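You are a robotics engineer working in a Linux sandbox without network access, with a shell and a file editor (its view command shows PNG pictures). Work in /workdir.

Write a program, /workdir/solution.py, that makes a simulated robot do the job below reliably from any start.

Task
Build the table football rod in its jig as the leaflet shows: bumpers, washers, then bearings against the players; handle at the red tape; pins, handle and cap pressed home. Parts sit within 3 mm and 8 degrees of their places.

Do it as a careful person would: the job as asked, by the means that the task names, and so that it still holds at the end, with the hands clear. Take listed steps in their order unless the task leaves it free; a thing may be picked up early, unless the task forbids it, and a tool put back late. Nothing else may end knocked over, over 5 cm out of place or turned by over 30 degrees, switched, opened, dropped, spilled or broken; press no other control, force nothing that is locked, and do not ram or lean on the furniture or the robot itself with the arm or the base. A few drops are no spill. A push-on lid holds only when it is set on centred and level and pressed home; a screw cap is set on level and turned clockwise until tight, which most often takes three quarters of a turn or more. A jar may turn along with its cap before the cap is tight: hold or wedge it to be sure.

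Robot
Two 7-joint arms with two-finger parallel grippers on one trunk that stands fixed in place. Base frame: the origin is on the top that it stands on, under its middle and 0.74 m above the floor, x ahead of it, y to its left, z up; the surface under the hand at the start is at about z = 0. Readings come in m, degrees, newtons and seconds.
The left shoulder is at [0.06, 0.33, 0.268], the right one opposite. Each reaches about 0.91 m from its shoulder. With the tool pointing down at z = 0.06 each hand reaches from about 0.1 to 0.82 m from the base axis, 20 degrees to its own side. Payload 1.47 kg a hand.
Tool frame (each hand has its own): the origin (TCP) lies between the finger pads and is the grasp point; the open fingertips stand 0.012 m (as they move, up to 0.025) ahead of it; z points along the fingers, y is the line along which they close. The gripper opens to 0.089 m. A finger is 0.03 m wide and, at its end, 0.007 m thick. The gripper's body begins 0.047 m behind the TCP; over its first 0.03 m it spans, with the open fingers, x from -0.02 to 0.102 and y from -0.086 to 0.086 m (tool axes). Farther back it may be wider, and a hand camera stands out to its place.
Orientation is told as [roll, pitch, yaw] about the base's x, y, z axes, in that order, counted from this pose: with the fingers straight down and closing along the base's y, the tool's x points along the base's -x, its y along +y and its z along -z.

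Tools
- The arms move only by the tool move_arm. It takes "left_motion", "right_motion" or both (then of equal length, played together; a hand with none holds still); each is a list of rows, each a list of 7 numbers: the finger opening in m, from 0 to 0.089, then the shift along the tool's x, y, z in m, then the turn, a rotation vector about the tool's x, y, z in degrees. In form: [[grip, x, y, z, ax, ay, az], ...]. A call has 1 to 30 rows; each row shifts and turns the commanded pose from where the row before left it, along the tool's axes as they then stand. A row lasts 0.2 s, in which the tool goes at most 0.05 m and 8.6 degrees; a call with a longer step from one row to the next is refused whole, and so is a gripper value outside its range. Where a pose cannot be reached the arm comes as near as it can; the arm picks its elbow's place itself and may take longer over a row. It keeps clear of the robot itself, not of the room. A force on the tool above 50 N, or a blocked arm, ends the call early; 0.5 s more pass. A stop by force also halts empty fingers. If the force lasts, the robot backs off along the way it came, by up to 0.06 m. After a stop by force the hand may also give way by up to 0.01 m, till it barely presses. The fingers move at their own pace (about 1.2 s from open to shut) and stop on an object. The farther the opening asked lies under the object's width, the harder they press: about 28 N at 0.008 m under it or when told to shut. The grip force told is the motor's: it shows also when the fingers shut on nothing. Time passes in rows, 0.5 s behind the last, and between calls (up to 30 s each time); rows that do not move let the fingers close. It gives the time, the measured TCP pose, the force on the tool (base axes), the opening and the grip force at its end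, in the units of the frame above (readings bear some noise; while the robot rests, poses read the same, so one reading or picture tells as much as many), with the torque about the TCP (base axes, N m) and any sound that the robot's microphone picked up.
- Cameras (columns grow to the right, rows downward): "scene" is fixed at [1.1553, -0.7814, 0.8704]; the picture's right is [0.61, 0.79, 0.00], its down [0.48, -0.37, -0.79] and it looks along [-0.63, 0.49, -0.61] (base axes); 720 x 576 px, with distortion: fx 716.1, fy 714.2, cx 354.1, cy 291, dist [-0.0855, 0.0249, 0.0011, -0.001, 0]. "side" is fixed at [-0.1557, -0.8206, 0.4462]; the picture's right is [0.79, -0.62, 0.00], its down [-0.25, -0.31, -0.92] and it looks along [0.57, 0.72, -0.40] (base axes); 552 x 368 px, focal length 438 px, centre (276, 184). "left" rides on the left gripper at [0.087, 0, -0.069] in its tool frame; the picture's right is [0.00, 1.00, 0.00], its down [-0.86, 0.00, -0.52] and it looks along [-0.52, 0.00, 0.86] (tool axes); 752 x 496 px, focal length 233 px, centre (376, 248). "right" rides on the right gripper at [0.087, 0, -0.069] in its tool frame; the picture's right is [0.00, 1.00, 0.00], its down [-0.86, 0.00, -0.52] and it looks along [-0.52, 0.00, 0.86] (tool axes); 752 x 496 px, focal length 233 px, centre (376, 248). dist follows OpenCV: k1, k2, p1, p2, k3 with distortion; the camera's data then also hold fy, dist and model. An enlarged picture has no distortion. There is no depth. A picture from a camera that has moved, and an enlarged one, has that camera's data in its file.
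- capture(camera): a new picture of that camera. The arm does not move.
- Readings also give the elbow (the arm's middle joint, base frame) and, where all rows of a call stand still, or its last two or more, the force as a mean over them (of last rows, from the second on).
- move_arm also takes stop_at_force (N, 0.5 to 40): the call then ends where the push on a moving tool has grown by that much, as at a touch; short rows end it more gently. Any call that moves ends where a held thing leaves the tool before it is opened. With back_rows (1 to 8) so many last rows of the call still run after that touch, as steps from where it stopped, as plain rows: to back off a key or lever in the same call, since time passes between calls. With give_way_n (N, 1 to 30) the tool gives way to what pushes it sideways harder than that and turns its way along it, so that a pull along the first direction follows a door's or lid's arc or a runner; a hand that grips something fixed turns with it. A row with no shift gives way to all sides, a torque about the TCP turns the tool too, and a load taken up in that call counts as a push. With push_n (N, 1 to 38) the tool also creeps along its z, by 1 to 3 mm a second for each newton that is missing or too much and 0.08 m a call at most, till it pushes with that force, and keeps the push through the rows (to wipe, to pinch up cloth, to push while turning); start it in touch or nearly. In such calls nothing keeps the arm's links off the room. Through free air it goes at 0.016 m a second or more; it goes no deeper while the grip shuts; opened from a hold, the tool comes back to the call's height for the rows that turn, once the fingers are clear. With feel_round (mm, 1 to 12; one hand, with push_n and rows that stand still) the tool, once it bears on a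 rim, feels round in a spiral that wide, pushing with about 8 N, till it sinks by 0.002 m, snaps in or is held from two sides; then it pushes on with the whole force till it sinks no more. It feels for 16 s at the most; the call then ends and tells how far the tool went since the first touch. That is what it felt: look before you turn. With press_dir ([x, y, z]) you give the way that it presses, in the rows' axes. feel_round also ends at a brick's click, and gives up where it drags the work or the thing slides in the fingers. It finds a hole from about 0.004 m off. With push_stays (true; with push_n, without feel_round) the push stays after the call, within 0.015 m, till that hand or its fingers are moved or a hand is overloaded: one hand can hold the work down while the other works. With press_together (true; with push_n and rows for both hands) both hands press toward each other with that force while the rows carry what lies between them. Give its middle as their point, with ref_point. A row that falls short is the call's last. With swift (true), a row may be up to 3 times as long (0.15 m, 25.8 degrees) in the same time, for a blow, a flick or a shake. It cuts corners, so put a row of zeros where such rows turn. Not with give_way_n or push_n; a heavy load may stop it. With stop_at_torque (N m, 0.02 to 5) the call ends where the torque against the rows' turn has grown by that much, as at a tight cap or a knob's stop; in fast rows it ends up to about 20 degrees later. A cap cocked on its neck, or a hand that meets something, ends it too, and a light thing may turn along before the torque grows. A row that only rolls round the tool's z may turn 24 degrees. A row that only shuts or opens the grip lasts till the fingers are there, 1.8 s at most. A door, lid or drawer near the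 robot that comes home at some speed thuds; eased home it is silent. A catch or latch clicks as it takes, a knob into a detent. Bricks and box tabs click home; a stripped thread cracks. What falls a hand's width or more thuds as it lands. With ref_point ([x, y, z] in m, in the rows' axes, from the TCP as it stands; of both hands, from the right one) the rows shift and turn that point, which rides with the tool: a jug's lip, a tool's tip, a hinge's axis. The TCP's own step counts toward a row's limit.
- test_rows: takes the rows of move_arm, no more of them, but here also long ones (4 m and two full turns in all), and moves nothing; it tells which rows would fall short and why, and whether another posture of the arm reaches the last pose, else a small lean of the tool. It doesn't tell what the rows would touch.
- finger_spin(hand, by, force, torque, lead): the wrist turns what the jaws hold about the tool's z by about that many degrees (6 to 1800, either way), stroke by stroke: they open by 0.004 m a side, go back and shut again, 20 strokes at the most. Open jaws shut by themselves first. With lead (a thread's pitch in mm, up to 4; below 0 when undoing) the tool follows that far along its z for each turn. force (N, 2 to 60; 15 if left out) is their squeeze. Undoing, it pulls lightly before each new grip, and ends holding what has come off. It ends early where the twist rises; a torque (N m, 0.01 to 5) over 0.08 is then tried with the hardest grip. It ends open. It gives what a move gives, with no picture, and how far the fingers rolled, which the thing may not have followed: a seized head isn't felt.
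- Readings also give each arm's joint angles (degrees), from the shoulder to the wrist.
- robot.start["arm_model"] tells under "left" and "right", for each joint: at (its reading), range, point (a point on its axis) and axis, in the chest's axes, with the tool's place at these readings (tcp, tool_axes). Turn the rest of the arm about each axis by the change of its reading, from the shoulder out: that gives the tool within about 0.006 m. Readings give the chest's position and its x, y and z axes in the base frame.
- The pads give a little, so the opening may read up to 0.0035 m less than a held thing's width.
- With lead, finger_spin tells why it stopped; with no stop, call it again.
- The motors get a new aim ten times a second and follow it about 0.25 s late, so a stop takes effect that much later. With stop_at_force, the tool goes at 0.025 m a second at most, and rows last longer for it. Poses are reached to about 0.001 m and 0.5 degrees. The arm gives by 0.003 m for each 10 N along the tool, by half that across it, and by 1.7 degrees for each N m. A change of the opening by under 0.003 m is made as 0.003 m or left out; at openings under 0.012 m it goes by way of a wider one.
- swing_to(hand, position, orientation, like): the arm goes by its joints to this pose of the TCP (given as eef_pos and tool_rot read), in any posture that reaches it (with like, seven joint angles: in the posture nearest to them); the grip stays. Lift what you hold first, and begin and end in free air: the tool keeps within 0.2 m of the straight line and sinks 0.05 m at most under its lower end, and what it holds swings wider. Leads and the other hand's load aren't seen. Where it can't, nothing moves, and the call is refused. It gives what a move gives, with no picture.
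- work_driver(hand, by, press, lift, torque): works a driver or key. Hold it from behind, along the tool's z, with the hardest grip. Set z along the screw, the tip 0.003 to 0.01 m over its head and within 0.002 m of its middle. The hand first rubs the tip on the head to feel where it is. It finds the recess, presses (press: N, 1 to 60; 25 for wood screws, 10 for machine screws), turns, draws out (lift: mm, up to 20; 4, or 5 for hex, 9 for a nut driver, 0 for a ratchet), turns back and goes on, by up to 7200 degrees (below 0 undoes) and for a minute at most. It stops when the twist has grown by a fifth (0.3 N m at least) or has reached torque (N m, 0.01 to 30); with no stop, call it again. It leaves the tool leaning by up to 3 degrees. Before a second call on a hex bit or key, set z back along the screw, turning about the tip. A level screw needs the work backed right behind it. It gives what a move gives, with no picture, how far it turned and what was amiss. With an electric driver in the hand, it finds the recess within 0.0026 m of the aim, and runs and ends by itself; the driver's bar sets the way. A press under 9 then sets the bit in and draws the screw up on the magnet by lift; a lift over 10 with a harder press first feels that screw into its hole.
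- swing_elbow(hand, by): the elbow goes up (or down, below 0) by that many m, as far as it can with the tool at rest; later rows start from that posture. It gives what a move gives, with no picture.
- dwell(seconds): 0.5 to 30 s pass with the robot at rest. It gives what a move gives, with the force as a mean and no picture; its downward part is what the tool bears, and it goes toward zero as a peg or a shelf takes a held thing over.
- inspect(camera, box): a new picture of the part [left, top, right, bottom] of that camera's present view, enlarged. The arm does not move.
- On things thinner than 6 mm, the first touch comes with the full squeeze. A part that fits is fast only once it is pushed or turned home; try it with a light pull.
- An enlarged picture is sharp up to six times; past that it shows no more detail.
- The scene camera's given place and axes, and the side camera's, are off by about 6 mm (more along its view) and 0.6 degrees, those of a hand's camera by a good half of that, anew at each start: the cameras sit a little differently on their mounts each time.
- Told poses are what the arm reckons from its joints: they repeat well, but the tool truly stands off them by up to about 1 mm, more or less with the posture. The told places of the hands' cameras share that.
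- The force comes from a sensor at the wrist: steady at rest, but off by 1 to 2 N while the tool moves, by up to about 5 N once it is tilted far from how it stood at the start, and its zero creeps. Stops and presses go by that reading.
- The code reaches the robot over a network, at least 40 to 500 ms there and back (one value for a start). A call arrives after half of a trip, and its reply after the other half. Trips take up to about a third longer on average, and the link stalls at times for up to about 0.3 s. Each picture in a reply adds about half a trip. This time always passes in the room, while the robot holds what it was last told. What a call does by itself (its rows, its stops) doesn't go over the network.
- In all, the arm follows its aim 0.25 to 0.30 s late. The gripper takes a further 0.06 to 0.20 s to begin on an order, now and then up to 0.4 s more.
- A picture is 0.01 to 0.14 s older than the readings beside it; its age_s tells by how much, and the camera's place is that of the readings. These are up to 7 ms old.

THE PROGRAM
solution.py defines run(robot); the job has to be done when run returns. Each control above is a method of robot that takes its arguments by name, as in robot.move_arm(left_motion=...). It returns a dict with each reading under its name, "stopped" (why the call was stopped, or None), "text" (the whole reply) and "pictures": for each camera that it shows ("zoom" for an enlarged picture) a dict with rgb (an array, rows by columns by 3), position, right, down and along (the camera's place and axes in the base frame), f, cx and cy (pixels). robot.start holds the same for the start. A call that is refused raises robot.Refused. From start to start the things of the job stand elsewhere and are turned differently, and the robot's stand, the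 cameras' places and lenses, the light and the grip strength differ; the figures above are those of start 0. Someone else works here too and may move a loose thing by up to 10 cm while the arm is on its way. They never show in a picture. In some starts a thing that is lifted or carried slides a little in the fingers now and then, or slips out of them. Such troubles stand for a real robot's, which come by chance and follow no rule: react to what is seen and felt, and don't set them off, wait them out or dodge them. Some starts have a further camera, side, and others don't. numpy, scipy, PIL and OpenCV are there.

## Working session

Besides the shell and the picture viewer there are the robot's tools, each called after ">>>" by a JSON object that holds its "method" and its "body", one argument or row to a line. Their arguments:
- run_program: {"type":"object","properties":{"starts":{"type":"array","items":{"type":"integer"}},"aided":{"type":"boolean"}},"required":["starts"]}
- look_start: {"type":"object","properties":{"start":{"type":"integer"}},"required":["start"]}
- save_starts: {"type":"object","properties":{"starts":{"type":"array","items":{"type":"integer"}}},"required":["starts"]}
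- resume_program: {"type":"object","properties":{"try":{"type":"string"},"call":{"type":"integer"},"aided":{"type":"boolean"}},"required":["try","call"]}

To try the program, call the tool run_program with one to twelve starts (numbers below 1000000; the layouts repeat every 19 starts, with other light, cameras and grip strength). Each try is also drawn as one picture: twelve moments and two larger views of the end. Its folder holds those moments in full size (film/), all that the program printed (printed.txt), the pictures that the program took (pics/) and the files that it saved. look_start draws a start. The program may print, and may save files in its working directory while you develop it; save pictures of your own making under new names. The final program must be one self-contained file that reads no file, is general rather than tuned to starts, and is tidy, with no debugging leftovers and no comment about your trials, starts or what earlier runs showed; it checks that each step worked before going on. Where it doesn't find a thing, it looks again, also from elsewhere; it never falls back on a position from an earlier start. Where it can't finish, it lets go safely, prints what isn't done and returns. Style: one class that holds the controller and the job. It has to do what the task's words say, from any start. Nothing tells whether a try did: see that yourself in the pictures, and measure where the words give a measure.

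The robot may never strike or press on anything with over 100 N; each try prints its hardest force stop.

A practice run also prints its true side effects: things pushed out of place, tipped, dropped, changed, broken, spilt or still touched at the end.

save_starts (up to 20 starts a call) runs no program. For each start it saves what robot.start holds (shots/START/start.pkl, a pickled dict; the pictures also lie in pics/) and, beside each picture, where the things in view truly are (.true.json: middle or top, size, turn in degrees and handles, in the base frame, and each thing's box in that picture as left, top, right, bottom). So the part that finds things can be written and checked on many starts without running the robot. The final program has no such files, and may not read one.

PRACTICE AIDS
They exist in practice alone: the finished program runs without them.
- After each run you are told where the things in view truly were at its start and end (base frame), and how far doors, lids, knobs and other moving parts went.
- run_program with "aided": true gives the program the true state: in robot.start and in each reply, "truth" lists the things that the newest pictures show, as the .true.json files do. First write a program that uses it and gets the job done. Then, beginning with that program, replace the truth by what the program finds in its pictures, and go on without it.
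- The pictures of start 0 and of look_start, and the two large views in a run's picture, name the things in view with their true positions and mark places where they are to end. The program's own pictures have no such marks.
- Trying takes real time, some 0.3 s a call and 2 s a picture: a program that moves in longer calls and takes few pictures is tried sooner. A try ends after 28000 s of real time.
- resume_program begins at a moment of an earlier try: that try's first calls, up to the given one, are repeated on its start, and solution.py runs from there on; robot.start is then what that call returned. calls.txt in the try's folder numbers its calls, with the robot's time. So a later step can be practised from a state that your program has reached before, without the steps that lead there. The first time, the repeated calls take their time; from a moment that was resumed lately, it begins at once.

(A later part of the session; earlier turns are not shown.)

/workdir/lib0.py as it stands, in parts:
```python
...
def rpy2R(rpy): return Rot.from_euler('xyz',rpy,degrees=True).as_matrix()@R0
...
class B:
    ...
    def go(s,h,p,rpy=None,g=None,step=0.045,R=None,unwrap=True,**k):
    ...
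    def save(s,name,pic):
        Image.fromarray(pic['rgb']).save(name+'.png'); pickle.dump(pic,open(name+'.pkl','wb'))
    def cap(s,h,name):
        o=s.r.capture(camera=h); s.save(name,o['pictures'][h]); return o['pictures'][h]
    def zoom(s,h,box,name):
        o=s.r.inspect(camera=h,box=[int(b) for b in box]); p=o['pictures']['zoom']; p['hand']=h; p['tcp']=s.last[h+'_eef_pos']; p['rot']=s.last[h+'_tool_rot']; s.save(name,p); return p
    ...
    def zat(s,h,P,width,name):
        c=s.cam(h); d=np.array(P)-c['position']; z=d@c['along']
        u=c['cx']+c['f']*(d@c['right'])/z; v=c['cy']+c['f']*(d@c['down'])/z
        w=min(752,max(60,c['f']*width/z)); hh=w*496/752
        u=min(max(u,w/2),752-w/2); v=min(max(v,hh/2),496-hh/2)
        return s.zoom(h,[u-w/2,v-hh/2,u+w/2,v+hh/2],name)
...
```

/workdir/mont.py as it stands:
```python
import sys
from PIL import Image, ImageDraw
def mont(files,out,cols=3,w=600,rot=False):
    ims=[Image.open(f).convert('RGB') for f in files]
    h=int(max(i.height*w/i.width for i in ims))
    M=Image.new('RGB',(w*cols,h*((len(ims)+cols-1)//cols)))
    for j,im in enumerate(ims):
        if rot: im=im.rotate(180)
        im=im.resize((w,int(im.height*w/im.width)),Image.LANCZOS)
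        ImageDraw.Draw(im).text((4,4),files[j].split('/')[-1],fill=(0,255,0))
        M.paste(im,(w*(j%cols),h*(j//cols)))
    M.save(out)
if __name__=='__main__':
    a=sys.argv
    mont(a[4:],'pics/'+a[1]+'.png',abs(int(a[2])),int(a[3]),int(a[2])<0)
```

View /workdir/pics/m.png

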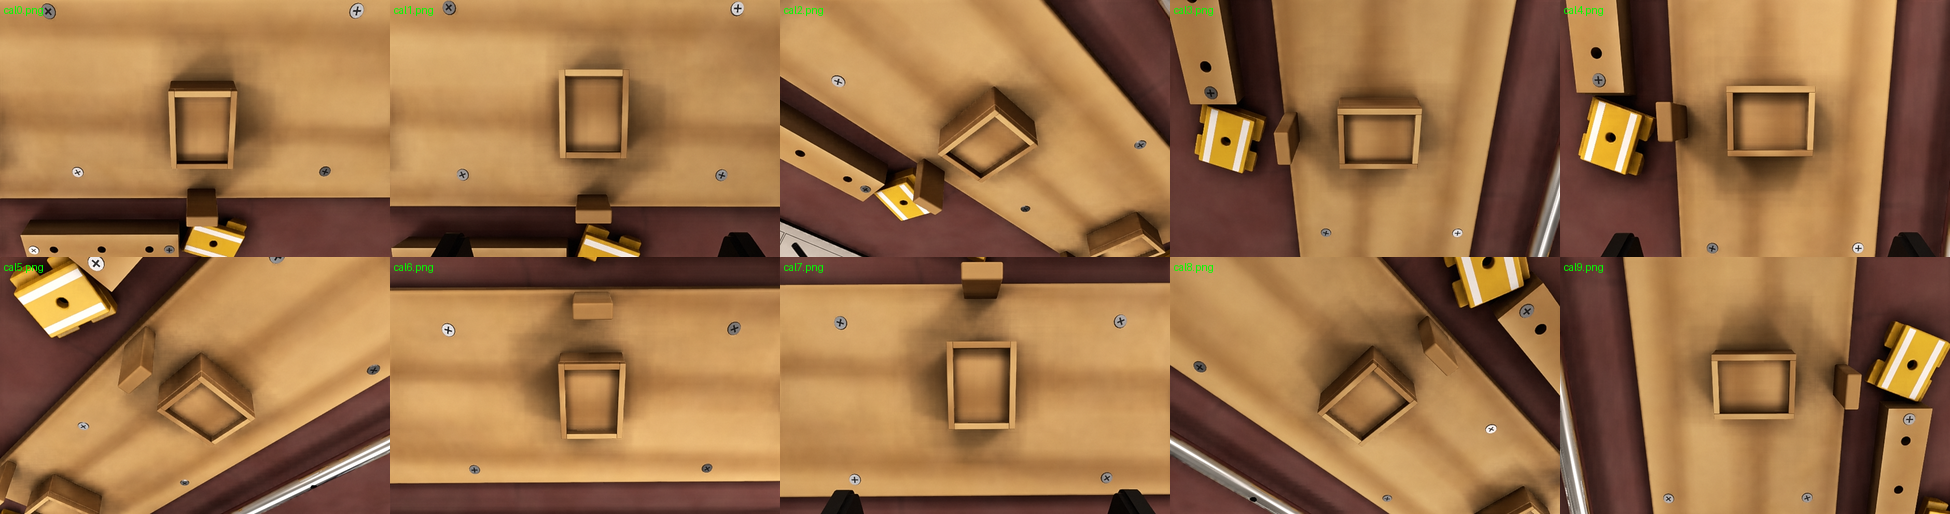

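```bash
cd /workdir; cat > v.py <<'E'
import numpy as np, cv2, pickle
from scipy.spatial.transform import Rotation as Rot
def proj(p,P):
    d=np.asarray(P,float)-p['position']; z=d@p['along']
    return np.stack([p['cx']-.5+p['f']*(d@p['right'])/z, p['cy']-.5+p['f']*(d@p['down'])/z],-1)
def ray(p,uv):
    uv=np.asarray(uv,float)+.5
    return p['along']+((uv[...,0:1]-p['cx'])*p['right']+(uv[...,1:2]-p['cy'])*p['down'])/p['f']
def back(p,uv,z):
    r=ray(p,uv); return p['position']+r*((z-p['position'][2])/r[...,2:3])
def load(f): return pickle.load(open(f,'rb'))
def fix(p,x):
    q=dict(p); A=np.stack([p['right'],p['down'],p['along']],1); u,s,vt=np.linalg.svd(A); A=u@vt
    q['position']=p['position']+A@x[:3]; A=A@Rot.from_rotvec(x[3:6]).as_matrix()
    q['right'],q['down'],q['along']=A.T
    if len(x)>6: q['f']=p['f']*(1+x[6])
    return q
def ortho(p,c,hx,hy,res):
    xs=np.arange(-hx,hx+res/2,res); ys=np.arange(-hy,hy+res/2,res)
    X,Y=np.meshgrid(c[0]+xs,c[1]+ys,indexing='ij')
    P=np.stack([X,Y,np.full_like(X,c[2])],-1); uv=proj(p,P).astype(np.float32)
    return cv2.remap(p['rgb'],uv[...,0],uv[...,1],cv2.INTER_LINEAR),P
def screw(p,c):
    uv=proj(p,c)
    if not(15<uv[0]<737 and 15<uv[1]<481): return None
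    im,P=ortho(p,c,.012,.012,.0002); f=im.astype(float)
    s=(f[...,0]-f[...,2])/(f.sum(-1)+10); ok=f.sum(-1)>0
    m=((s<np.median(s[ok])*.45)&ok).astype(np.uint8)
    m=cv2.morphologyEx(m,cv2.MORPH_CLOSE,np.ones((9,9),np.uint8))
    n,l,st,ce=cv2.connectedComponentsWithStats(m)
    for i in range(1,n):
        a=st[i,4]*.04
        if 30<a<70 and abs(st[i,2]-st[i,3])<5: return proj(p,P[l==i].mean(0))
E
python3 - <<'E'
from v import *
from scipy.optimize import least_squares
np.set_printoptions(precision=2,suppress=True,linewidth=150)
S0=np.array([[.241,-.157,.006],[.241,.017,.006],[.345,-.157,.006],[.345,.017,.006]])
for h in (0,1):
    obs=[]
    for k in range(10*h,10*h+10):
        p=load(f'runs/008_start0/cal{k}.pkl')
        for j in range(4):
            uv=screw(p,S0[j])
            if uv is not None: obs.append((p,j,uv,k))
    def res(x):
        S=x[6:].reshape(4,3)
        return np.concatenate([(back(fix(p,x[:6]),uv,S[j,2])-S[j])[:2] for p,j,uv,k in obs])*1e3
    r=least_squares(res,np.r_[np.zeros(6),S0.ravel()],x_scale=1e-3)
    print(len(obs),r.x[:3]*1e3,np.degrees(r.x[3:6]));print(r.x[6:].reshape(4,3)*1e3, 'rms',np.sqrt(np.mean(r.fun**2)))
    e=r.fun.reshape(-1,2)
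    for k in range(10*h,10*h+10): print(k,e[[o[3]==k for o in obs]].ravel())
    np.save(f'cal0_{h}.npy',r.x[:6])
E
```

```text
28 [-4.11  1.7   3.39] [-0.32  0.15  0.11]
[[ 248.23 -154.65   12.5 ]
 [ 247.92   15.94   12.78]
 [ 348.43 -154.25   12.83]
 [ 348.17   16.13   12.62]] rms 0.17591641294209015
0 [-0.22  0.11 -0.16 -0.01]
1 [ 0.08 -0.01  0.12 -0.17  0.22 -0.01]
2 [ 0.17  0.12 -0.06  0.03  0.07 -0.1 ]
3 [-0.37  0.27 -0.31  0.18]
4 [-0.05 -0.26 -0.06 -0.38]
5 [ 0.24 -0.06  0.39 -0.2   0.16  0.18]
6 [-0.01  0.26 -0.01  0.17  0.1   0.17 -0.03  0.18]
7 [-0.2  -0.04 -0.1   0.1  -0.06 -0.06  0.1  -0.04]
8 [-0.14 -0.33 -0.11 -0.19 -0.1  -0.25]
9 [0.11 0.17 0.22 0.17]
18 [-0.33 -2.24  0.59] [ 0.44  0.21 -0.9 ]
[[ 249.38 -155.01   11.15]
 [ 247.76   13.92   11.66]
 [ 348.82 -154.09   10.88]
 [ 347.04   14.62   12.18]] rms 0.17504574746007745
10 []
11 [ 0.15 -0.07  0.06 -0.09]
12 []
13 [-0.09 -0.09  0.05  0.22]
14 []
15 [ 0.31 -0.04]
16 [ 0.17 -0.1  -0.1  -0.19 -0.21 -0.3   0.15 -0.15]
17 [ 0.01  0.17 -0.04  0.16  0.01  0.14 -0.09  0.17]
18 [-0.08  0.02 -0.05  0.37  0.12  0.35]
19 [-0.12 -0.3  -0.24 -0.28]
```

```bash
cd /workdir; python3 - <<'E'
from v import *
from scipy.optimize import least_squares
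np.set_printoptions(precision=2,suppress=True,linewidth=150)
S0=np.array([[.248,-.155,.0123],[.248,.015,.0123],[.348,-.155,.0123],[.348,.015,.0123]])
for h in (0,1):
    obs=[]
    for k in range(10*h,10*h+10):
        p=load(f'runs/008_start0/cal{k}.pkl')
        for j in range(4):
            uv=screw(p,S0[j])
            if uv is not None: obs.append((p,j,uv,k))
    def res(x):
        S=x[6:].reshape(4,3)
        return np.concatenate([(back(fix(p,x[:6]),uv,S[j,2])-S[j])[:2] for p,j,uv,k in obs])*1e3
    r=least_squares(res,np.r_[np.zeros(6),S0.ravel()],x_scale=1e-3)
    print(len(obs),r.x[:3]*1e3,np.degrees(r.x[3:6]));print(r.x[6:].reshape(4,3)*1e3, 'rms',np.sqrt(np.mean(r.fun**2)))
    np.save(f'cal0_{h}.npy',r.x[:6])
E
cat >> v.py <<'E'
def L(f):
    p=load(f); return fix(p,np.load('cal0_%d.npy'%(p['hand']=='right')))
def tri(*obs):
    A=np.zeros((3,3));b=np.zeros(3)
    for p,uv in obs:
        r=ray(p,uv);r/=np.linalg.norm(r);M=np.eye(3)-np.outer(r,r);A+=M;b+=M@p['position']
    X=np.linalg.solve(A,b)
    return np.round(X*1e3,1),round(max(np.linalg.norm(proj(p,X)-uv) for p,uv in obs),1)
E
python3 - <<'E'
from v import *
np.set_printoptions(precision=1,suppress=True,linewidth=150)
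D='runs/007_start0/'
def o(n,k,x,y):  # montage coords
    return (L(D+n+'.pkl'),np.array([x-660*(k%3)+.5,y-435*(k//3)+.5])*752/660-.5)
T={'pl hole':[o('pl_top',0,283,198),o('pl_side',1,947,178),o('pl_head',2,1633,116)],
'pl top corner head/cam':[o('pl_top',0,192,101),o('pl_side',1,851,139)],
'pl top corner head/far':[o('pl_top',0,191,284),o('pl_side',1,863,258)],
'pl top corner feet/cam':[o('pl_top',0,375,108),o('pl_side',1,1038,143)],
'pl top corner feet/far':[o('pl_top',0,368,291),o('pl_side',1,1027,261)],
'pl V top':[o('pl_top',0,237,102),o('pl_side',1,899,141)],
'pl V bot':[o('pl_top',0,265,107),o('pl_side',1,926,120)],
'pl V top2':[o('pl_top',0,331,106),o('pl_side',1,993,142)],
'pl eye':[o('pl_top',0,115,172),o('pl_side',1,785,228)],
'pl shorts':[o('pl_top',0,412,263),o('pl_side',1,1069,272)],
'pl foot':[o('pl_top',0,613,259),o('pl_side',1,1258,266)],
'pk c1':[o('pk_top',3,280,596),o('pk_side',4,936,662),o('pk_side2',5,1716,622)],
'pk c2':[o('pk_top',3,500,596),o('pk_side',4,1182,662)],
'pk c3':[o('pk_top',3,282,768),o('pk_side',4,943,769)],
'pk c4':[o('pk_top',3,495,768),o('pk_side',4,1156,769)],
'pk c1b':[o('pk_top',3,280,596),o('pk_side',4,936,662)],
'pk i1':[o('pk_top',3,296,612),o('pk_side',4,954,675)],
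'pk i4':[o('pk_top',3,480,753),o('pk_side',4,1143,761)],
'post1':[o('pk_top',3,107,638),o('pk_side',4,759,743)],
'post2':[o('pk_top',3,146,734),o('pk_side',4,812,797)],
'ch hole':[o('ch_top',6,323,1125),o('ch_side',7,983,1143),o('ch_side2',8,1668,1149)],
'ch s1':[o('ch_top',6,483,1025),o('ch_side',7,1146,1076)],
'ch s2':[o('ch_top',6,482,1060),o('ch_side',7,1143,1101)],
'ch s3':[o('ch_top',6,478,1192),o('ch_side',7,1134,1189)],
'ch s4':[o('ch_top',6,478,1226),o('ch_side',7,1132,1210)],
'ch s5':[o('ch_top',6,167,1223),o('ch_side',7,832,1208)],
'ch v':[o('ch_top',6,362,964),o('ch_side',7,1022,989)],
'ch v2':[o('ch_top',6,289,963),o('ch_side',7,946,989)],
}
for k,v in T.items(): print(k,*tri(*v))
p,uv=o('pk_side',4,937,645); print('wall bottom', [back(p,uv,z)*1e3 for z in (.024,.026,.028)])
for n,k,x,y,z in [('pk_top',3,152,852,.012),('pk_top',3,135,440,.012),('pk_side2',5,1468,846,.012)]:
    p,uv=o(n,k,x,y); print('board',back(p,uv,z)*1e3)
T={'tray screw1':[o('tr_top',0,328,134),o('tr_side2',3,520,545)],'tray screw2':[o('tr_top2',1,1084,377),o('tr_side',2,1672,371),o('tr_side2',3,115,797),o('tr_side3',4,838,450)],
'cap pocket':[o('tr_top2',1,1142,180),o('tr_side',2,1815,259)],
'cap mouth':[o('tr_side3',4,855,627),o('tr_top2',1,1095,264)]}
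for k,v in T.items(): print(k,*tri(*v))
for x,y in [(825,129),(923,133),(824,123),(934,125)]:
    p,uv=o('tr_top2',1,x,y); print('handle',back(p,uv,.020)*1e3,back(p,uv,.012)*1e3)
for x,y in [(250,1075),(250,1128),(318,1075),(570,1100),(163,1030),(103,1045),(33,1045)]:
    p,uv=o('rod_end',6,x,y); print('rod',back(p,uv,.0215)*1e3)
p,uv=o('rod_mid',7,936,1119); print('hole',back(p,uv,.029)*1e3)
E
```

```text
27 [-3.75  1.63  4.25] [-0.26  0.01  0.39]
[[ 247.92 -153.98   12.26]
 [ 248.43   16.23   12.2 ]
 [ 347.86 -154.2    12.51]
 [ 348.56   15.9    12.09]] rms 0.1552070091058145
30 [ 0.27 -2.31  0.46] [ 0.42 -0.08 -0.14]
[[ 248.15 -154.13   11.14]
 [ 248.86   15.05   11.29]
 [ 347.62 -154.54   11.16]
 [ 348.33   14.53   11.38]] rms 0.16624199360607234
pl hole [404.2 268.9   7.3] 1.9
pl top corner head/cam [423.1 248.6  14.5] 0.6
pl top corner head/far [425.  288.   15.4] 1.4
pl top corner feet/cam [384.1 250.2  14.2] 3.0
pl top corner feet/far [385.4 289.9  15.1] 1.6
pl V top [413.3 248.9  14.8] 0.7
pl V bot [407.9 249.2   8.6] 0.1
pl V top2 [393.6 249.8  14.3] 2.2
pl eye [438.3 263.9  25.2] 0.9
pl shorts [376.2 283.2  23.2] 0.8
pl foot [332.6 282.7  22.1] 0.7
pk c1 [334.2  81.6  34.2] 1.3
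pk c2 [286.3  81.8  34.5] 0.7
pk c3 [334.4 119.4  35. ] 0.6
pk c4 [286.1 119.6  35.1] 1.1
pk c1b [334.2  81.6  34.3] 1.2
pk i1 [330.8  85.1  34.8] 0.9
pk i4 [289.6 116.2  35.2] 1.4
post1 [369.   90.6  46.9] 0.9
post2 [361.7 110.3  47.6] 1.3
ch hole [409.7 -60.5  13.5] 2.4
ch s1 [405.  -38.5  14. ] 1.6
ch s2 [408.8 -40.   14. ] 1.6
ch s3 [423.5 -45.5  13.9] 0.8
ch s4 [427.4 -46.9  13.8] 1.1
ch s5 [414.1 -82.4  13.7] 2.1
ch v [393.  -49.4   7.7] 1.9
ch v2 [389.9 -57.6   7.8] 0.7
wall bottom [array([334.3,  89.1,  24. ]), array([334.2,  86.6,  26. ]), array([334. ,  84.2,  28. ])]
board [369.8 144.7  12. ]
board [369.4  44.3  12. ]
board [237.1 144.9  12. ]
tray screw1 [ 438.7 -292.3    5.7] 0.3
tray screw2 [ 471.9 -489.6    5.1] 1.2
cap pocket [ 487.6 -424.3    8.9] 1.6
cap mouth [ 472.2 -450.2   16.9] 2.5
handle [ 390.8 -410.7   20. ] [ 388.8 -409.7   12. ]
handle [ 419.9 -411.7   20. ] [ 419.  -410.7   12. ]
handle [ 390.6 -409.    20. ] [ 388.6 -407.9   12. ]
handle [ 423.2 -409.4   20. ] [ 422.5 -408.3   12. ]
rod [ 195.9 -414.5   21.5]
rod [ 178.9 -413.5   21.5]
rod [ 196.  -434.6   21.5]
rod [ 188.4 -510.5   21.5]
rod [ 209.3 -390.3   21.5]
rod [ 204.8 -372.4   21.5]
rod [ 204.8 -352.    21.5]
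hole [188.5 -70.2  29. ]
```

```bash
cd /workdir
cp lib0.py solution.py; cat >> solution.py <<'E'
def run(robot):
    b=B(robot)
    b.go('left',[0.30,0.40,0.25],[0,0,90])
    b.go('right',[0.31,-0.45,0.10],[0,0,-90])
    for g in (0.089,0.06,0.045,0.032,0.016,0.0):
        b.go('right',[0.31,-0.45,0.035],g=g)
        b.go('right',[0.31,-0.45,0.035],g=g)
        o=b.go('right',[0.31,-0.45,0.005],g=g,step=0.002,stop_at_force=3)
        print(g,o['time'],o['stopped'])
    b.go('right',[0.31,-0.45,0.25],g=0.03)
    b.go('right',[0.33,-0.10,0.20],[0,0,-90],g=0.03)
    b.go('left',[0.33,0.20,0.20],[0,-59,270])
    b.last=robot.dwell(seconds=0.5)
    b.zat('left',[0.33,-0.1,0.30],0.6,'g0')
    b.zat('left',[0.33,-0.1,0.22],0.2,'g1')
    b.cap('right','own30')
    b.go('right',[0.33,-0.10,0.20],[0,0,0],g=0.03)
    b.last=robot.dwell(seconds=0.5)
    b.zat('left',[0.33,-0.1,0.30],0.6,'g2')
    b.zat('left',[0.33,-0.1,0.22],0.24,'g3')
    b.go('right',[0.33,-0.10,0.20],[0,0,0],g=0.012)
    b.zoom('right',[300,280,452,380],'own12')
E
```

```text
(no output)
```

>>> {"method": "run_program", "body": {
  "starts": [0]
}}

```text
start 0: the program ran to its end; ended at 55 s after 33 calls; force stops 0; side effects: none; picture: runs/009_start0/film.png
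truly, at the start (base frame, m): football player middle [0.297, 0.191, 0.013], turned -80.0 degrees; player chest middle [0.409, -0.06, 0.007], turned 160.0 degrees; football player middle [0.39, 0.269, 0.013], turned -92.0 degrees; player chest middle [0.125, 0.084, 0.007], turned 155.0 degrees; football player middle [0.366, 0.362, 0.013], turned -84.0 degrees; player chest middle [0.454, -0.184, 0.007], turned 79.0 degrees; player rod middle [0.188, -0.07, 0.022], turned 90.0 degrees; rod bumper middle [0.405, -0.27, 0.019], turned 90.0 degrees; rod bumper middle [0.473, -0.27, 0.019], turned 90.0 degrees; rod washer middle [0.405, -0.318, 0.021], turned 90.0 degrees; rod washer middle [0.473, -0.318, 0.021], turned 90.0 degrees; rod bearing middle [0.405, -0.366, 0.025], turned -126.0 degrees; rod bearing middle [0.473, -0.366, 0.025], turned -126.0 degrees; end cap middle [0.473, -0.439, 0.017], turned -90.0 degrees; push pin middle [0.572, -0.318, 0.004], turned 173.0 degrees; push pin middle [0.611, -0.364, 0.004], turned 61.0 degrees
truly, at the end (base frame, m): football player middle [0.297, 0.191, 0.013], turned -80.0 degrees; player chest middle [0.409, -0.06, 0.007], turned 160.0 degrees; football player middle [0.39, 0.269, 0.013], turned -92.0 degrees; player chest middle [0.125, 0.084, 0.007], turned 155.0 degrees; football player middle [0.366, 0.362, 0.013], turned -84.0 degrees; player chest middle [0.454, -0.184, 0.007], turned 79.0 degrees; player rod middle [0.188, -0.07, 0.022], turned 90.0 degrees; rod bumper middle [0.405, -0.27, 0.019], turned 90.0 degrees; rod bumper middle [0.473, -0.27, 0.019], turned 90.0 degrees; rod washer middle [0.405, -0.318, 0.021], turned 90.0 degrees; rod washer middle [0.473, -0.318, 0.021], turned 90.0 degrees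; rod bearing middle [0.405, -0.366, 0.025], turned -126.0 degrees; rod bearing middle [0.473, -0.366, 0.025], turned -126.0 degrees; end cap middle [0.473, -0.439, 0.017], turned -90.0 degrees; push pin middle [0.572, -0.318, 0.004], turned 173.0 degrees; push pin middle [0.611, -0.364, 0.004], turned 61.0 degrees
 0.0346] [-0.1, 0.0, -90.0] F [0.1, 0.6, 0.1] w 0.0319 0.2 [ 30 -21 -66 166 -42  30 -87]
r [0.3094, -0.45, 0.0346] [-0.1, 0.0, -90.0] F [0.1, 0.6, 0.1] w 0.0319 0.0 [ 30 -21 -66 166 -42  30 -87]
["stopped in row 7 (right hand): the force on the tool changed by as much as was asked; the commanded pose now lies on the row's line, as far along as the tool got"]
r [0.3095, -0.4502, 0.0246] [-0.1, 0.0, -90.0] F [0.4, 0.5, -0.3] w 0.0319 0.1 [ 34 -18 -69 166 -40  26 -88]
0.032 24.9 stopped in row 7 (right hand): the force on the tool changed by as much as was asked; the commanded pose now lies on the row's line, as far along as the tool got
r [0.3098, -0.4499, 0.0349] [-0.1, 0.0, -90.0] F [0.0, 0.4, 0.0] w 0.0161 0.2 [ 30 -21 -66 166 -41  30 -87]
r [0.3098, -0.4499, 0.0349] [-0.1, 0.0, -90.0] F [-0.1, 0.4, 0.0] w 0.0161 0.0 [ 30 -21 -66 166 -41  30 -87]
["stopped in row 7 (right hand): the force on the tool changed by as much as was asked; the commanded pose now lies on the row's line, as far along as the tool got"]
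r [0.3102, -0.4499, 0.025] [-0.1, 0.0, -90.0] F [0.2, 0.2, 1.1] w 0.0161 0.1 [ 33 -18 -69 166 -40  26 -88]
0.016 29.3 stopped in row 7 (right hand): the force on the tool changed by as much as was asked; the commanded pose now lies on the row's line, as far along as the tool got
r [0.3098, -0.4497, 0.035] [-0.1, 0.0, -90.0] F [0.4, 0.6, 0.2] w 0.0 23.1 [ 30 -21 -66 166 -41  30 -87]
r [0.3098, -0.4497, 0.035] [-0.1, 0.0, -90.0] F [0.4, 0.7, 0.2] w 0.0 22.6 [ 30 -21 -66 166 -41  30 -87]
["stopped in row 8 (right hand): the force on the tool changed by as much as was asked; the commanded pose now lies on the row's line, as far along as the tool got"]
r [0.31, -0.45, 0.0241] [-0.1, 0.0, -90.0] F [0.6, 0.5, 0.8] w 0.0 22.5 [ 34 -17 -69 166 -39  26 -88]
0.0 33.7 stopped in row 8 (right hand): the force on the tool changed by as much as was asked; the commanded pose now lies on the row's line, as far along as the tool got
r [0.3091, -0.4497, 0.2498] [0.1, -0.1, -90.0] F [-0.3, 0.2, 0.2] w 0.03 0.1 [ 21 -51 -35 146 -27  80 -88]
r [0.3296, -0.1009, 0.2005] [-0.1, 0.0, -90.0] F [0.0, 0.4, 0.1] w 0.03 0.0 [ 44 -21  -3 142  -1  58 -49]
l [0.3291, 0.2001, 0.2] [-0.3, -58.8, -89.7] F [0.0, 0.6, -0.3] w 0.0888 0.0 [-16 -26   2 159  59  79  45]
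r [0.3292, -0.1003, 0.1998] [0.0, -0.1, 0.0] F [0.2, 0.1, -0.2] w 0.03 0.2 [  59  -22  -17  142   -7   59 -133]
r [0.3292, -0.1003, 0.1998] [0.0, -0.1, 0.0] F [0.2, 0.1, -0.2] w 0.012 0.1 [  59  -22  -17  142   -7   59 -133]
```

```bash
cd /workdir; D=runs/009_start0; python3 mont.py m 3 660 $D/{g0,g1,own30,g2,g3,own12}.png; grep -v "^\[" $D/printed.txt | cut -c1-200 | head -40
```

```text
l [0.2998, 0.3998, 0.2505] [0.1, 0.1, 89.9] F [0.2, 0.0, -0.3] w 0.0888 0.1 [  8 -50 -19 150 -14  78 -91]
r [0.3098, -0.4504, 0.1002] [0.0, 0.2, -90.2] F [-0.1, 0.2, 0.0] w 0.0888 0.1 [ 22 -39 -52 163 -39  51 -86]
r [0.3101, -0.4505, 0.0353] [-0.1, 0.1, -90.0] F [-0.2, 0.0, -0.5] w 0.0888 0.2 [ 30 -21 -66 165 -40  30 -88]
r [0.3101, -0.4502, 0.0353] [0.0, 0.1, -90.0] F [0.1, 0.6, -0.3] w 0.0888 0.1 [ 30 -21 -65 166 -41  30 -88]
r [0.3108, -0.4507, 0.0122] [0.0, 0.0, -89.9] F [0.4, 0.3, 1.6] w 0.0888 0.3 [ 41 -12 -76 166 -36  21 -91]
0.089 11.5 stopped in row 14 (right hand): the force on the tool changed by as much as was asked; the commanded pose now lies on the row's line, as far along as the tool got
r [0.3093, -0.4493, 0.0344] [-0.1, 0.1, -89.9] F [0.0, 0.5, -0.1] w 0.06 0.0 [ 31 -22 -66 166 -42  30 -87]
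r [0.3094, -0.4494, 0.0344] [-0.1, 0.1, -90.0] F [0.0, 0.5, -0.1] w 0.06 0.0 [ 31 -22 -66 166 -42  30 -87]
r [0.3099, -0.4498, 0.021] [0.0, 0.0, -90.0] F [0.3, 0.4, 1.2] w 0.06 0.1 [ 35 -16 -71 166 -39  25 -88]
0.06 16.2 stopped in row 9 (right hand): the force on the tool changed by as much as was asked; the commanded pose now lies on the row's line, as far along as the tool got
r [0.3098, -0.4493, 0.0349] [0.0, 0.0, -90.0] F [-0.5, 0.2, -0.3] w 0.0449 0.0 [ 30 -22 -66 166 -42  30 -87]
r [0.3097, -0.4494, 0.0349] [-0.1, 0.0, -90.0] F [-0.6, 0.3, -0.3] w 0.0449 0.1 [ 30 -21 -66 166 -42  30 -87]
r [0.3102, -0.4497, 0.0235] [-0.1, 0.0, -89.9] F [-0.1, 0.3, 0.5] w 0.0449 0.0 [ 34 -17 -70 166 -40  26 -88]
0.045 20.7 stopped in row 8 (right hand): the force on the tool changed by as much as was asked; the commanded pose now lies on the row's line, as far along as the tool got
r [0.3094, -0.45, 0.0346] [-0.1, 0.0, -90.0] F [0.1, 0.6, 0.1] w 0.0319 0.2 [ 30 -21 -66 166 -42  30 -87]
r [0.3094, -0.45, 0.0346] [-0.1, 0.0, -90.0] F [0.1, 0.6, 0.1] w 0.0319 0.0 [ 30 -21 -66 166 -42  30 -87]
r [0.3095, -0.4502, 0.0246] [-0.1, 0.0, -90.0] F [0.4, 0.5, -0.3] w 0.0319 0.1 [ 34 -18 -69 166 -40  26 -88]
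0.032 24.9 stopped in row 7 (right hand): the force on the tool changed by as much as was asked; the commanded pose now lies on the row's line, as far along as the tool got
r [0.3098, -0.4499, 0.0349] [-0.1, 0.0, -90.0] F [0.0, 0.4, 0.0] w 0.0161 0.2 [ 30 -21 -66 166 -41  30 -87]
r [0.3098, -0.4499, 0.0349] [-0.1, 0.0, -90.0] F [-0.1, 0.4, 0.0] w 0.0161 0.0 [ 30 -21 -66 166 -41  30 -87]
r [0.3102, -0.4499, 0.025] [-0.1, 0.0, -90.0] F [0.2, 0.2, 1.1] w 0.0161 0.1 [ 33 -18 -69 166 -40  26 -88]
0.016 29.3 stopped in row 7 (right hand): the force on the tool changed by as much as was asked; the commanded pose now lies on the row's line, as far along as the tool got
r [0.3098, -0.4497, 0.035] [-0.1, 0.0, -90.0] F [0.4, 0.6, 0.2] w 0.0 23.1 [ 30 -21 -66 166 -41  30 -87]
r [0.3098, -0.4497, 0.035] [-0.1, 0.0, -90.0] F [0.4, 0.7, 0.2] w 0.0 22.6 [ 30 -21 -66 166 -41  30 -87]
r [0.31, -0.45, 0.0241] [-0.1, 0.0, -90.0] F [0.6, 0.5, 0.8] w 0.0 22.5 [ 34 -17 -69 166 -39  26 -88]
0.0 33.7 stopped in row 8 (right hand): the force on the tool changed by as much as was asked; the commanded pose now lies on the row's line, as far along as the tool got
r [0.3091, -0.4497, 0.2498] [0.1, -0.1, -90.0] F [-0.3, 0.2, 0.2] w 0.03 0.1 [ 21 -51 -35 146 -27  80 -88]
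r [0.3296, -0.1009, 0.2005] [-0.1, 0.0, -90.0] F [0.0, 0.4, 0.1] w 0.03 0.0 [ 44 -21  -3 142  -1  58 -49]
l [0.3291, 0.2001, 0.2] [-0.3, -58.8, -89.7] F [0.0, 0.6, -0.3] w 0.0888 0.0 [-16 -26   2 159  59  79  45]
r [0.3292, -0.1003, 0.1998] [0.0, -0.1, 0.0] F [0.2, 0.1, -0.2] w 0.03 0.2 [  59  -22  -17  142   -7   59 -133]
r [0.3292, -0.1003, 0.1998] [0.0, -0.1, 0.0] F [0.2, 0.1, -0.2] w 0.012 0.1 [  59  -22  -17  142   -7   59 -133]
```

View /workdir/pics/m.png

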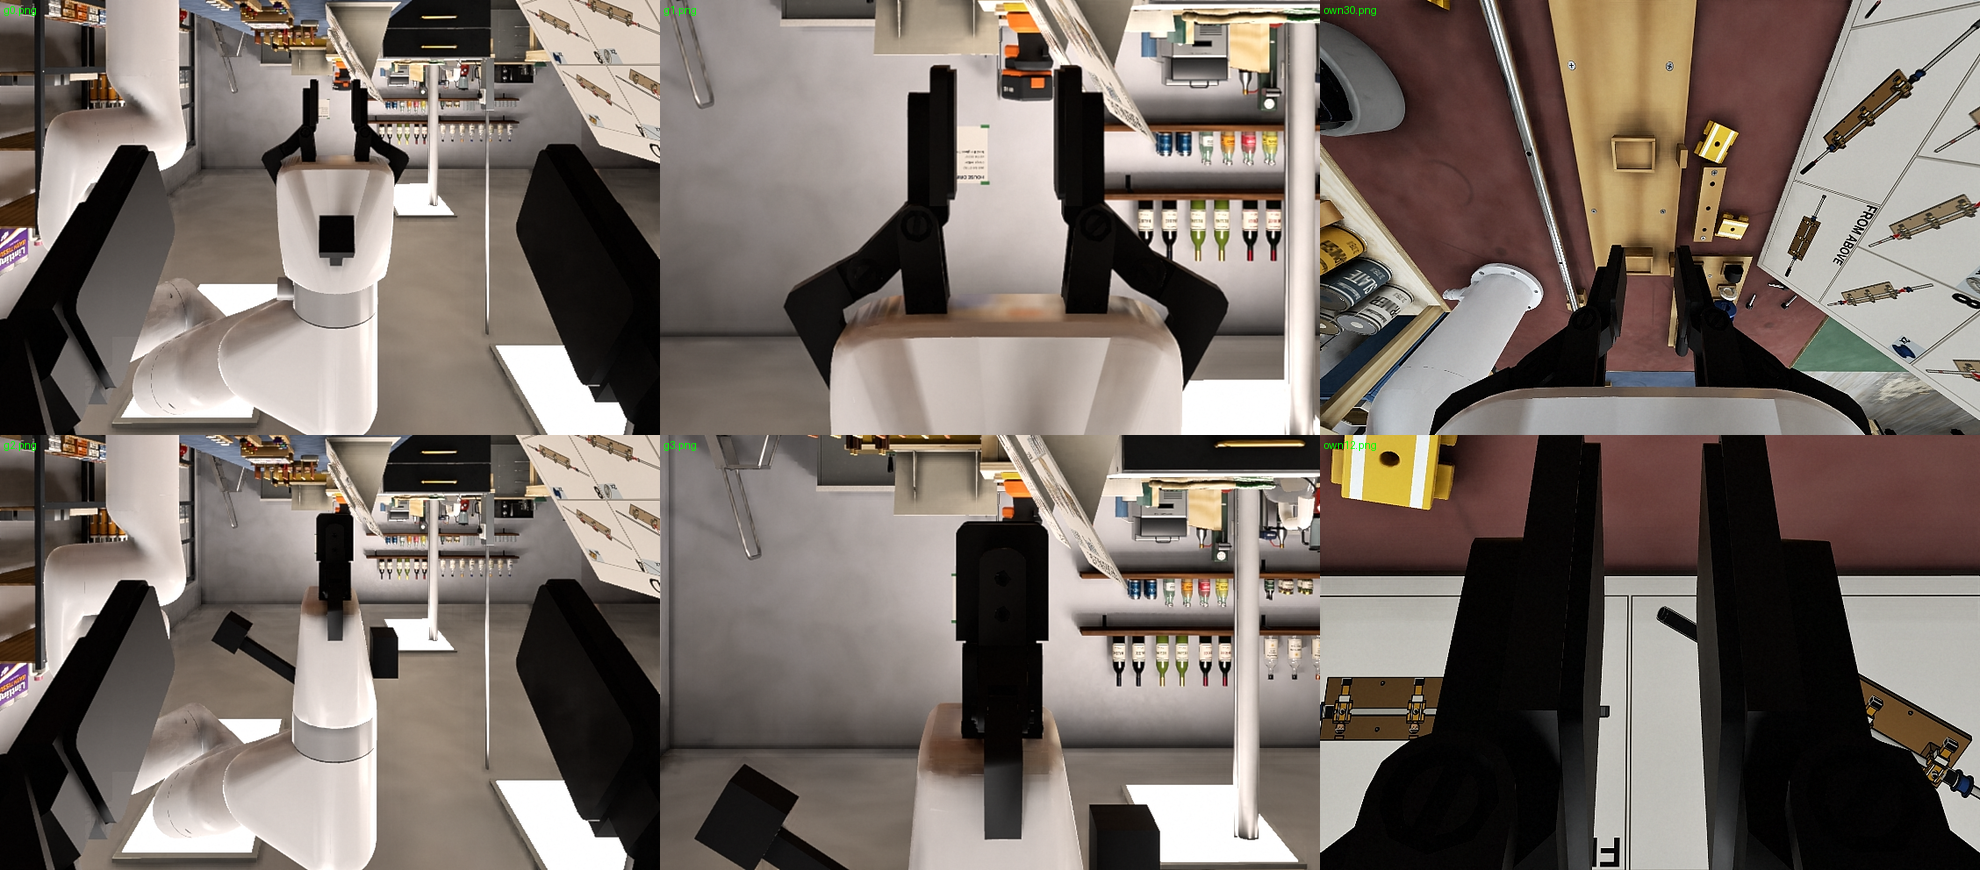

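```bash
cd /workdir
cat > kin.py <<'E'
import numpy as np, pickle
from scipy.spatial.transform import Rotation as Rot
from lib0 import rpy2R
S=pickle.load(open('/workdir/shots/0/start.pkl','rb'))
def rod(a,t):
    K=np.array([[0,-a[2],a[1]],[a[2],0,-a[0]],[-a[1],a[0],0]]);return np.eye(3)+np.sin(t)*K+(1-np.cos(t))*K@K
def fk(h,q):
    m=S['arm_model'][h]; R=np.eye(3); t=np.array(S['chest position']); P=[];A=[]
    for p,a,q0,qi in zip(m['point'],m['axis'],m['at'],q):
        a=np.array(a)/np.linalg.norm(a); P.append(R@p+t);A.append(R@a)
        Q=rod(a,np.radians(qi-q0)); t=t+R@(p-Q@p); R=R@Q
    return R@m['tcp']+t,R@np.array(m['tool_axes']).T,np.array(P),np.array(A)
def ik(h,p,R,q):
    q=np.array(q,float); rg=np.array(S['arm_model'][h]['range'])
    for i in range(60):
        pc,Rc,P,A=fk(h,q); e=np.r_[p-pc,.3*Rot.from_matrix(R@Rc.T).as_rotvec()]
        J=np.r_[np.cross(A,pc-P).T,.3*A.T]
        Ji=J.T@np.linalg.inv(J@J.T+1e-4*np.eye(6))
        z=np.zeros(7); z[2]=-np.radians(q[2])*.5
        d=Ji@e+(np.eye(7)-Ji@J)@z
        d*=min(1,.4/np.abs(d).max()); q+=np.degrees(d)
        q[6]=(q[6]+180)%360-180
        q[:6]=np.clip(q[:6],rg[:6,0],rg[:6,1])
        if np.abs(d).max()<1e-3: break
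    return q,np.linalg.norm(e)
def seed(h,p):
    sg=1 if h=='right' else -1
    az=np.degrees(np.arctan2(p[1]+sg*.33,p[0]-.06))
    return [sg*az,0,0,125,0,55,0]
E
python3 - <<'E'
from kin import *
from v import *
np.set_printoptions(precision=3,suppress=True,linewidth=150)
for tilt in (70,85):
  for y in (-.34,-.24,-.07,.1,.2):
    print('tilt',tilt,'y',y)
    for yaw in (60,90,120,135,180,-135,-120,-90,-60,0):
        R=rpy2R([0,-tilt,yaw]); p=np.array([.31,y,.09])-.02*R[:,2]
        q,e=ik('right',p,R,seed('right',p-.2*R[:,2]))
        P=fk('right',q)[2]
        if e<1e-3 and q[3]<168: print('   ',yaw,np.round(q).astype(int),'wrist',P[5])
a=load('runs/003_start0/c.pkl');a=fix(a,np.load('cal0_1.npy'))
print(back(a,[(275,154),(567,153)],0.004))
b=fix(load('shots/0/start.pkl')['pictures']['right'],np.load('cal0_1.npy'))
s=load('shots/0/start.pkl')['pictures']['side']
print(tri((a,(275,154)),(b,(388,237))),tri((a,(567,153)),(b,(653,236))))
print(tri((a,(283,352)),(s,(405,62))),tri((a,(553,353)),(s,(291,64))))
E
```

```text
tilt 70 y -0.34
    60 [-58   2   0 162  58  78  14] wrist [ 0.181 -0.526  0.25 ]
    90 [-46  15   0 143  41  87  15] wrist [ 0.29  -0.566  0.25 ]
    120 [-32  25   0 125  27  96  14] wrist [ 0.407 -0.544  0.251]
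    135 [-24  29   0 119  20 101  11] wrist [ 0.459 -0.509  0.251]
    180 [ -1  34   0 109  -1 107  -1] wrist [ 0.535 -0.339  0.253]
    -135 [ 22  28   0 121 -22  99 -12] wrist [ 0.458 -0.17   0.251]
    -120 [ 29  24   0 128 -29  95 -14] wrist [ 0.407 -0.135  0.25 ]
    -90 [ 43  13   0 145 -43  85 -15] wrist [ 0.29  -0.114  0.25 ]
    -60 [ 55   0   0 165 -61  77 -14] wrist [ 0.181 -0.154  0.251]
tilt 70 y -0.24
    90 [-30   7   0 155  55  80  16] wrist [ 0.29  -0.466  0.25 ]
    120 [-19  20   0 135  38  90  16] wrist [ 0.404 -0.446  0.25 ]
    135 [-12  25   0 126  31  95  15] wrist [ 0.455 -0.414  0.25 ]
    180 [ 10  35   0 107  10 107   6] wrist [ 0.535 -0.248  0.252]
    -135 [ 32  34   0 109 -12 106  -8] wrist [ 0.462 -0.074  0.252]
    -120 [ 40  32   0 114 -19 102 -11] wrist [ 0.41  -0.037  0.251]
    -90 [ 54  23   0 129 -34  93 -16] wrist [ 0.289 -0.014  0.25 ]
    -60 [ 66  11   0 149 -50  83 -16] wrist [ 0.179 -0.055  0.25 ]
tilt 70 y -0.07
    90 [  8   2   0 162  93  68  17] wrist [ 0.288 -0.296  0.25 ]
    120 [  8  17   0 140  63  80  22] wrist [ 0.399 -0.28   0.248]
    135 [ 11  24   0 128  52  87  23] wrist [ 0.449 -0.251  0.247]
    180 [ 26  43   0  93  26 109  19] wrist [ 0.536 -0.094  0.249]
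    -135 [ 46  53   0  74   1 122   1] wrist [0.469 0.088 0.253]
    -120 [ 52  52   0  76  -8 121  -7] wrist [0.414 0.129 0.252]
    -90 [ 65  44   0  92 -25 110 -18] wrist [0.286 0.156 0.249]
    -60 [ 76  32   0 114 -41  95 -23] wrist [0.171 0.112 0.247]
    0 [ 84   3   0 161 -90  69 -17] wrist [ 0.084 -0.092  0.249]
tilt 70 y 0.1
    90 [ 42  12   0 147 124  57  18] wrist [ 0.287 -0.126  0.249]
    120 [ 33  25   0 128  83  71  29] wrist [ 0.392 -0.116  0.244]
    135 [ 32  32   0 115  68  80  32] wrist [ 0.443 -0.09   0.242]
    180 [ 39  63   0  60  41 116  36] wrist [0.54  0.055 0.239]
    -60 [ 81  62   0  60 -41 115 -36] wrist [0.156 0.277 0.239]
    0 [ 87  24   0 129 -83  71 -29] wrist [0.082 0.063 0.244]
tilt 70 y 0.2
    60 [  67   19    0  136 -171   45   -4] wrist [0.202 0.003 0.252]
    90 [ 53  22   0 132 133  50  20] wrist [ 0.284 -0.026  0.248]
    120 [ 43  32   0 115  90  66  35] wrist [ 0.387 -0.02   0.24 ]
    135 [ 41  41   0 101  74  77  40] wrist [0.439 0.003 0.236]
    0 [ 88  37   0 107 -80  73 -38] wrist [0.08  0.153 0.237]
tilt 85 y -0.34
    60 [-63  21   0 154  56  88   4] wrist [ 0.176 -0.562  0.189]
    90 [-49  30   0 135  41  97  10] wrist [ 0.296 -0.599  0.188]
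    120 [-33  39   0 116  28 107  11] wrist [ 0.427 -0.572  0.187]
    135 [-25  42   0 109  21 112  10] wrist [ 0.484 -0.533  0.188]
    180 [ -1  47   0  98  -1 119  -1] wrist [ 0.569 -0.339  0.189]
    -135 [ 23  41   0 111 -23 111 -11] wrist [ 0.483 -0.147  0.188]
    -120 [ 31  37   0 119 -30 106 -12] wrist [ 0.426 -0.108  0.187]
    -90 [ 46  28   0 138 -44  95 -10] wrist [ 0.297 -0.081  0.188]
    -60 [ 61  19   0 157 -59  87  -3] wrist [ 0.177 -0.117  0.189]
tilt 85 y -0.24
    60 [-48  16   0 168  73  84  -4] wrist [ 0.185 -0.467  0.189]
    90 [-35  24   0 148  55  90   7] wrist [ 0.301 -0.499  0.188]
    120 [-21  33   0 127  39 100  12] wrist [ 0.426 -0.473  0.187]
    135 [-14  38   0 118  32 106  13] wrist [ 0.482 -0.435  0.187]
    180 [  9  48   0  96  11 120   6] wrist [ 0.569 -0.248  0.189]
    -135 [ 33  48   0  98 -13 119  -7] wrist [ 0.486 -0.05   0.188]
    -120 [ 41  45   0 104 -21 115 -11] wrist [ 0.428 -0.009  0.188]
    -90 [ 56  36   0 121 -35 104 -13] wrist [0.293 0.019 0.187]
    -60 [ 70  27   0 141 -49  93  -9] wrist [ 0.17  -0.022  0.188]
tilt 85 y -0.07
    90 [  0  20   0 157  90  85   3] wrist [ 0.306 -0.329  0.189]
    120 [  4  31   0 133  64  92  15] wrist [ 0.423 -0.304  0.187]
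    135 [  8  37   0 121  54  99  18] wrist [ 0.477 -0.27   0.185]
    180 [ 25  56   0  81  30 123  20] wrist [ 0.569 -0.095  0.185]
    -135 [ 46  70   0  55   1 140   1] wrist [0.494 0.113 0.189]
    -120 [ 53  68   0  58 -10 138  -9] wrist [0.43  0.16  0.188]
    -90 [ 67  57   0  79 -29 124 -19] wrist [0.285 0.189 0.185]
    -60 [ 78  44   0 106 -44 107 -20] wrist [0.157 0.141 0.184]
    0 [ 92  20   0 155 -88  85  -4] wrist [ 0.051 -0.076  0.189]
tilt 85 y 0.1
    90 [ 35  24   0 147 124  80   7] wrist [ 0.301 -0.159  0.188]
    120 [ 28  35   0 124  87  86  21] wrist [ 0.417 -0.138  0.184]
    135 [ 28  43   0 109  73  93  27] wrist [ 0.47  -0.108  0.181]
    180 [ 36  80   0  39  52 131  44] wrist [0.571 0.047 0.168]
    -60 [ 83  80   0  40 -52 131 -43] wrist [0.134 0.3   0.168]
    0 [ 92  35   0 125 -87  86 -20] wrist [0.05  0.073 0.184]
tilt 85 y 0.2
    60 [  68   27    0  141 -172   73   -2] wrist [ 0.182 -0.026  0.189]
    90 [ 49  30   0 134 137  73  11] wrist [ 0.296 -0.059  0.188]
    120 [ 39  41   0 112  96  81  26] wrist [ 0.411 -0.042  0.181]
    135 [38 50  0 96 81 90 34] wrist [ 0.464 -0.014  0.176]
    0 [ 91  46   0 103 -86  86 -31] wrist [0.05  0.161 0.178]
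[[ 0.518 -0.265  0.004]
 [ 0.516  0.153  0.004]]
(array([ 519.9, -266.5,    1.6]), np.float64(0.3)) (array([509.4, 145.7,  13.5]), np.float64(1.7))
(array([ 638.8, -250.1,  289.3]), np.float64(20.0)) (array([666.3, 155.4, 263.8]), np.float64(0.5))
```

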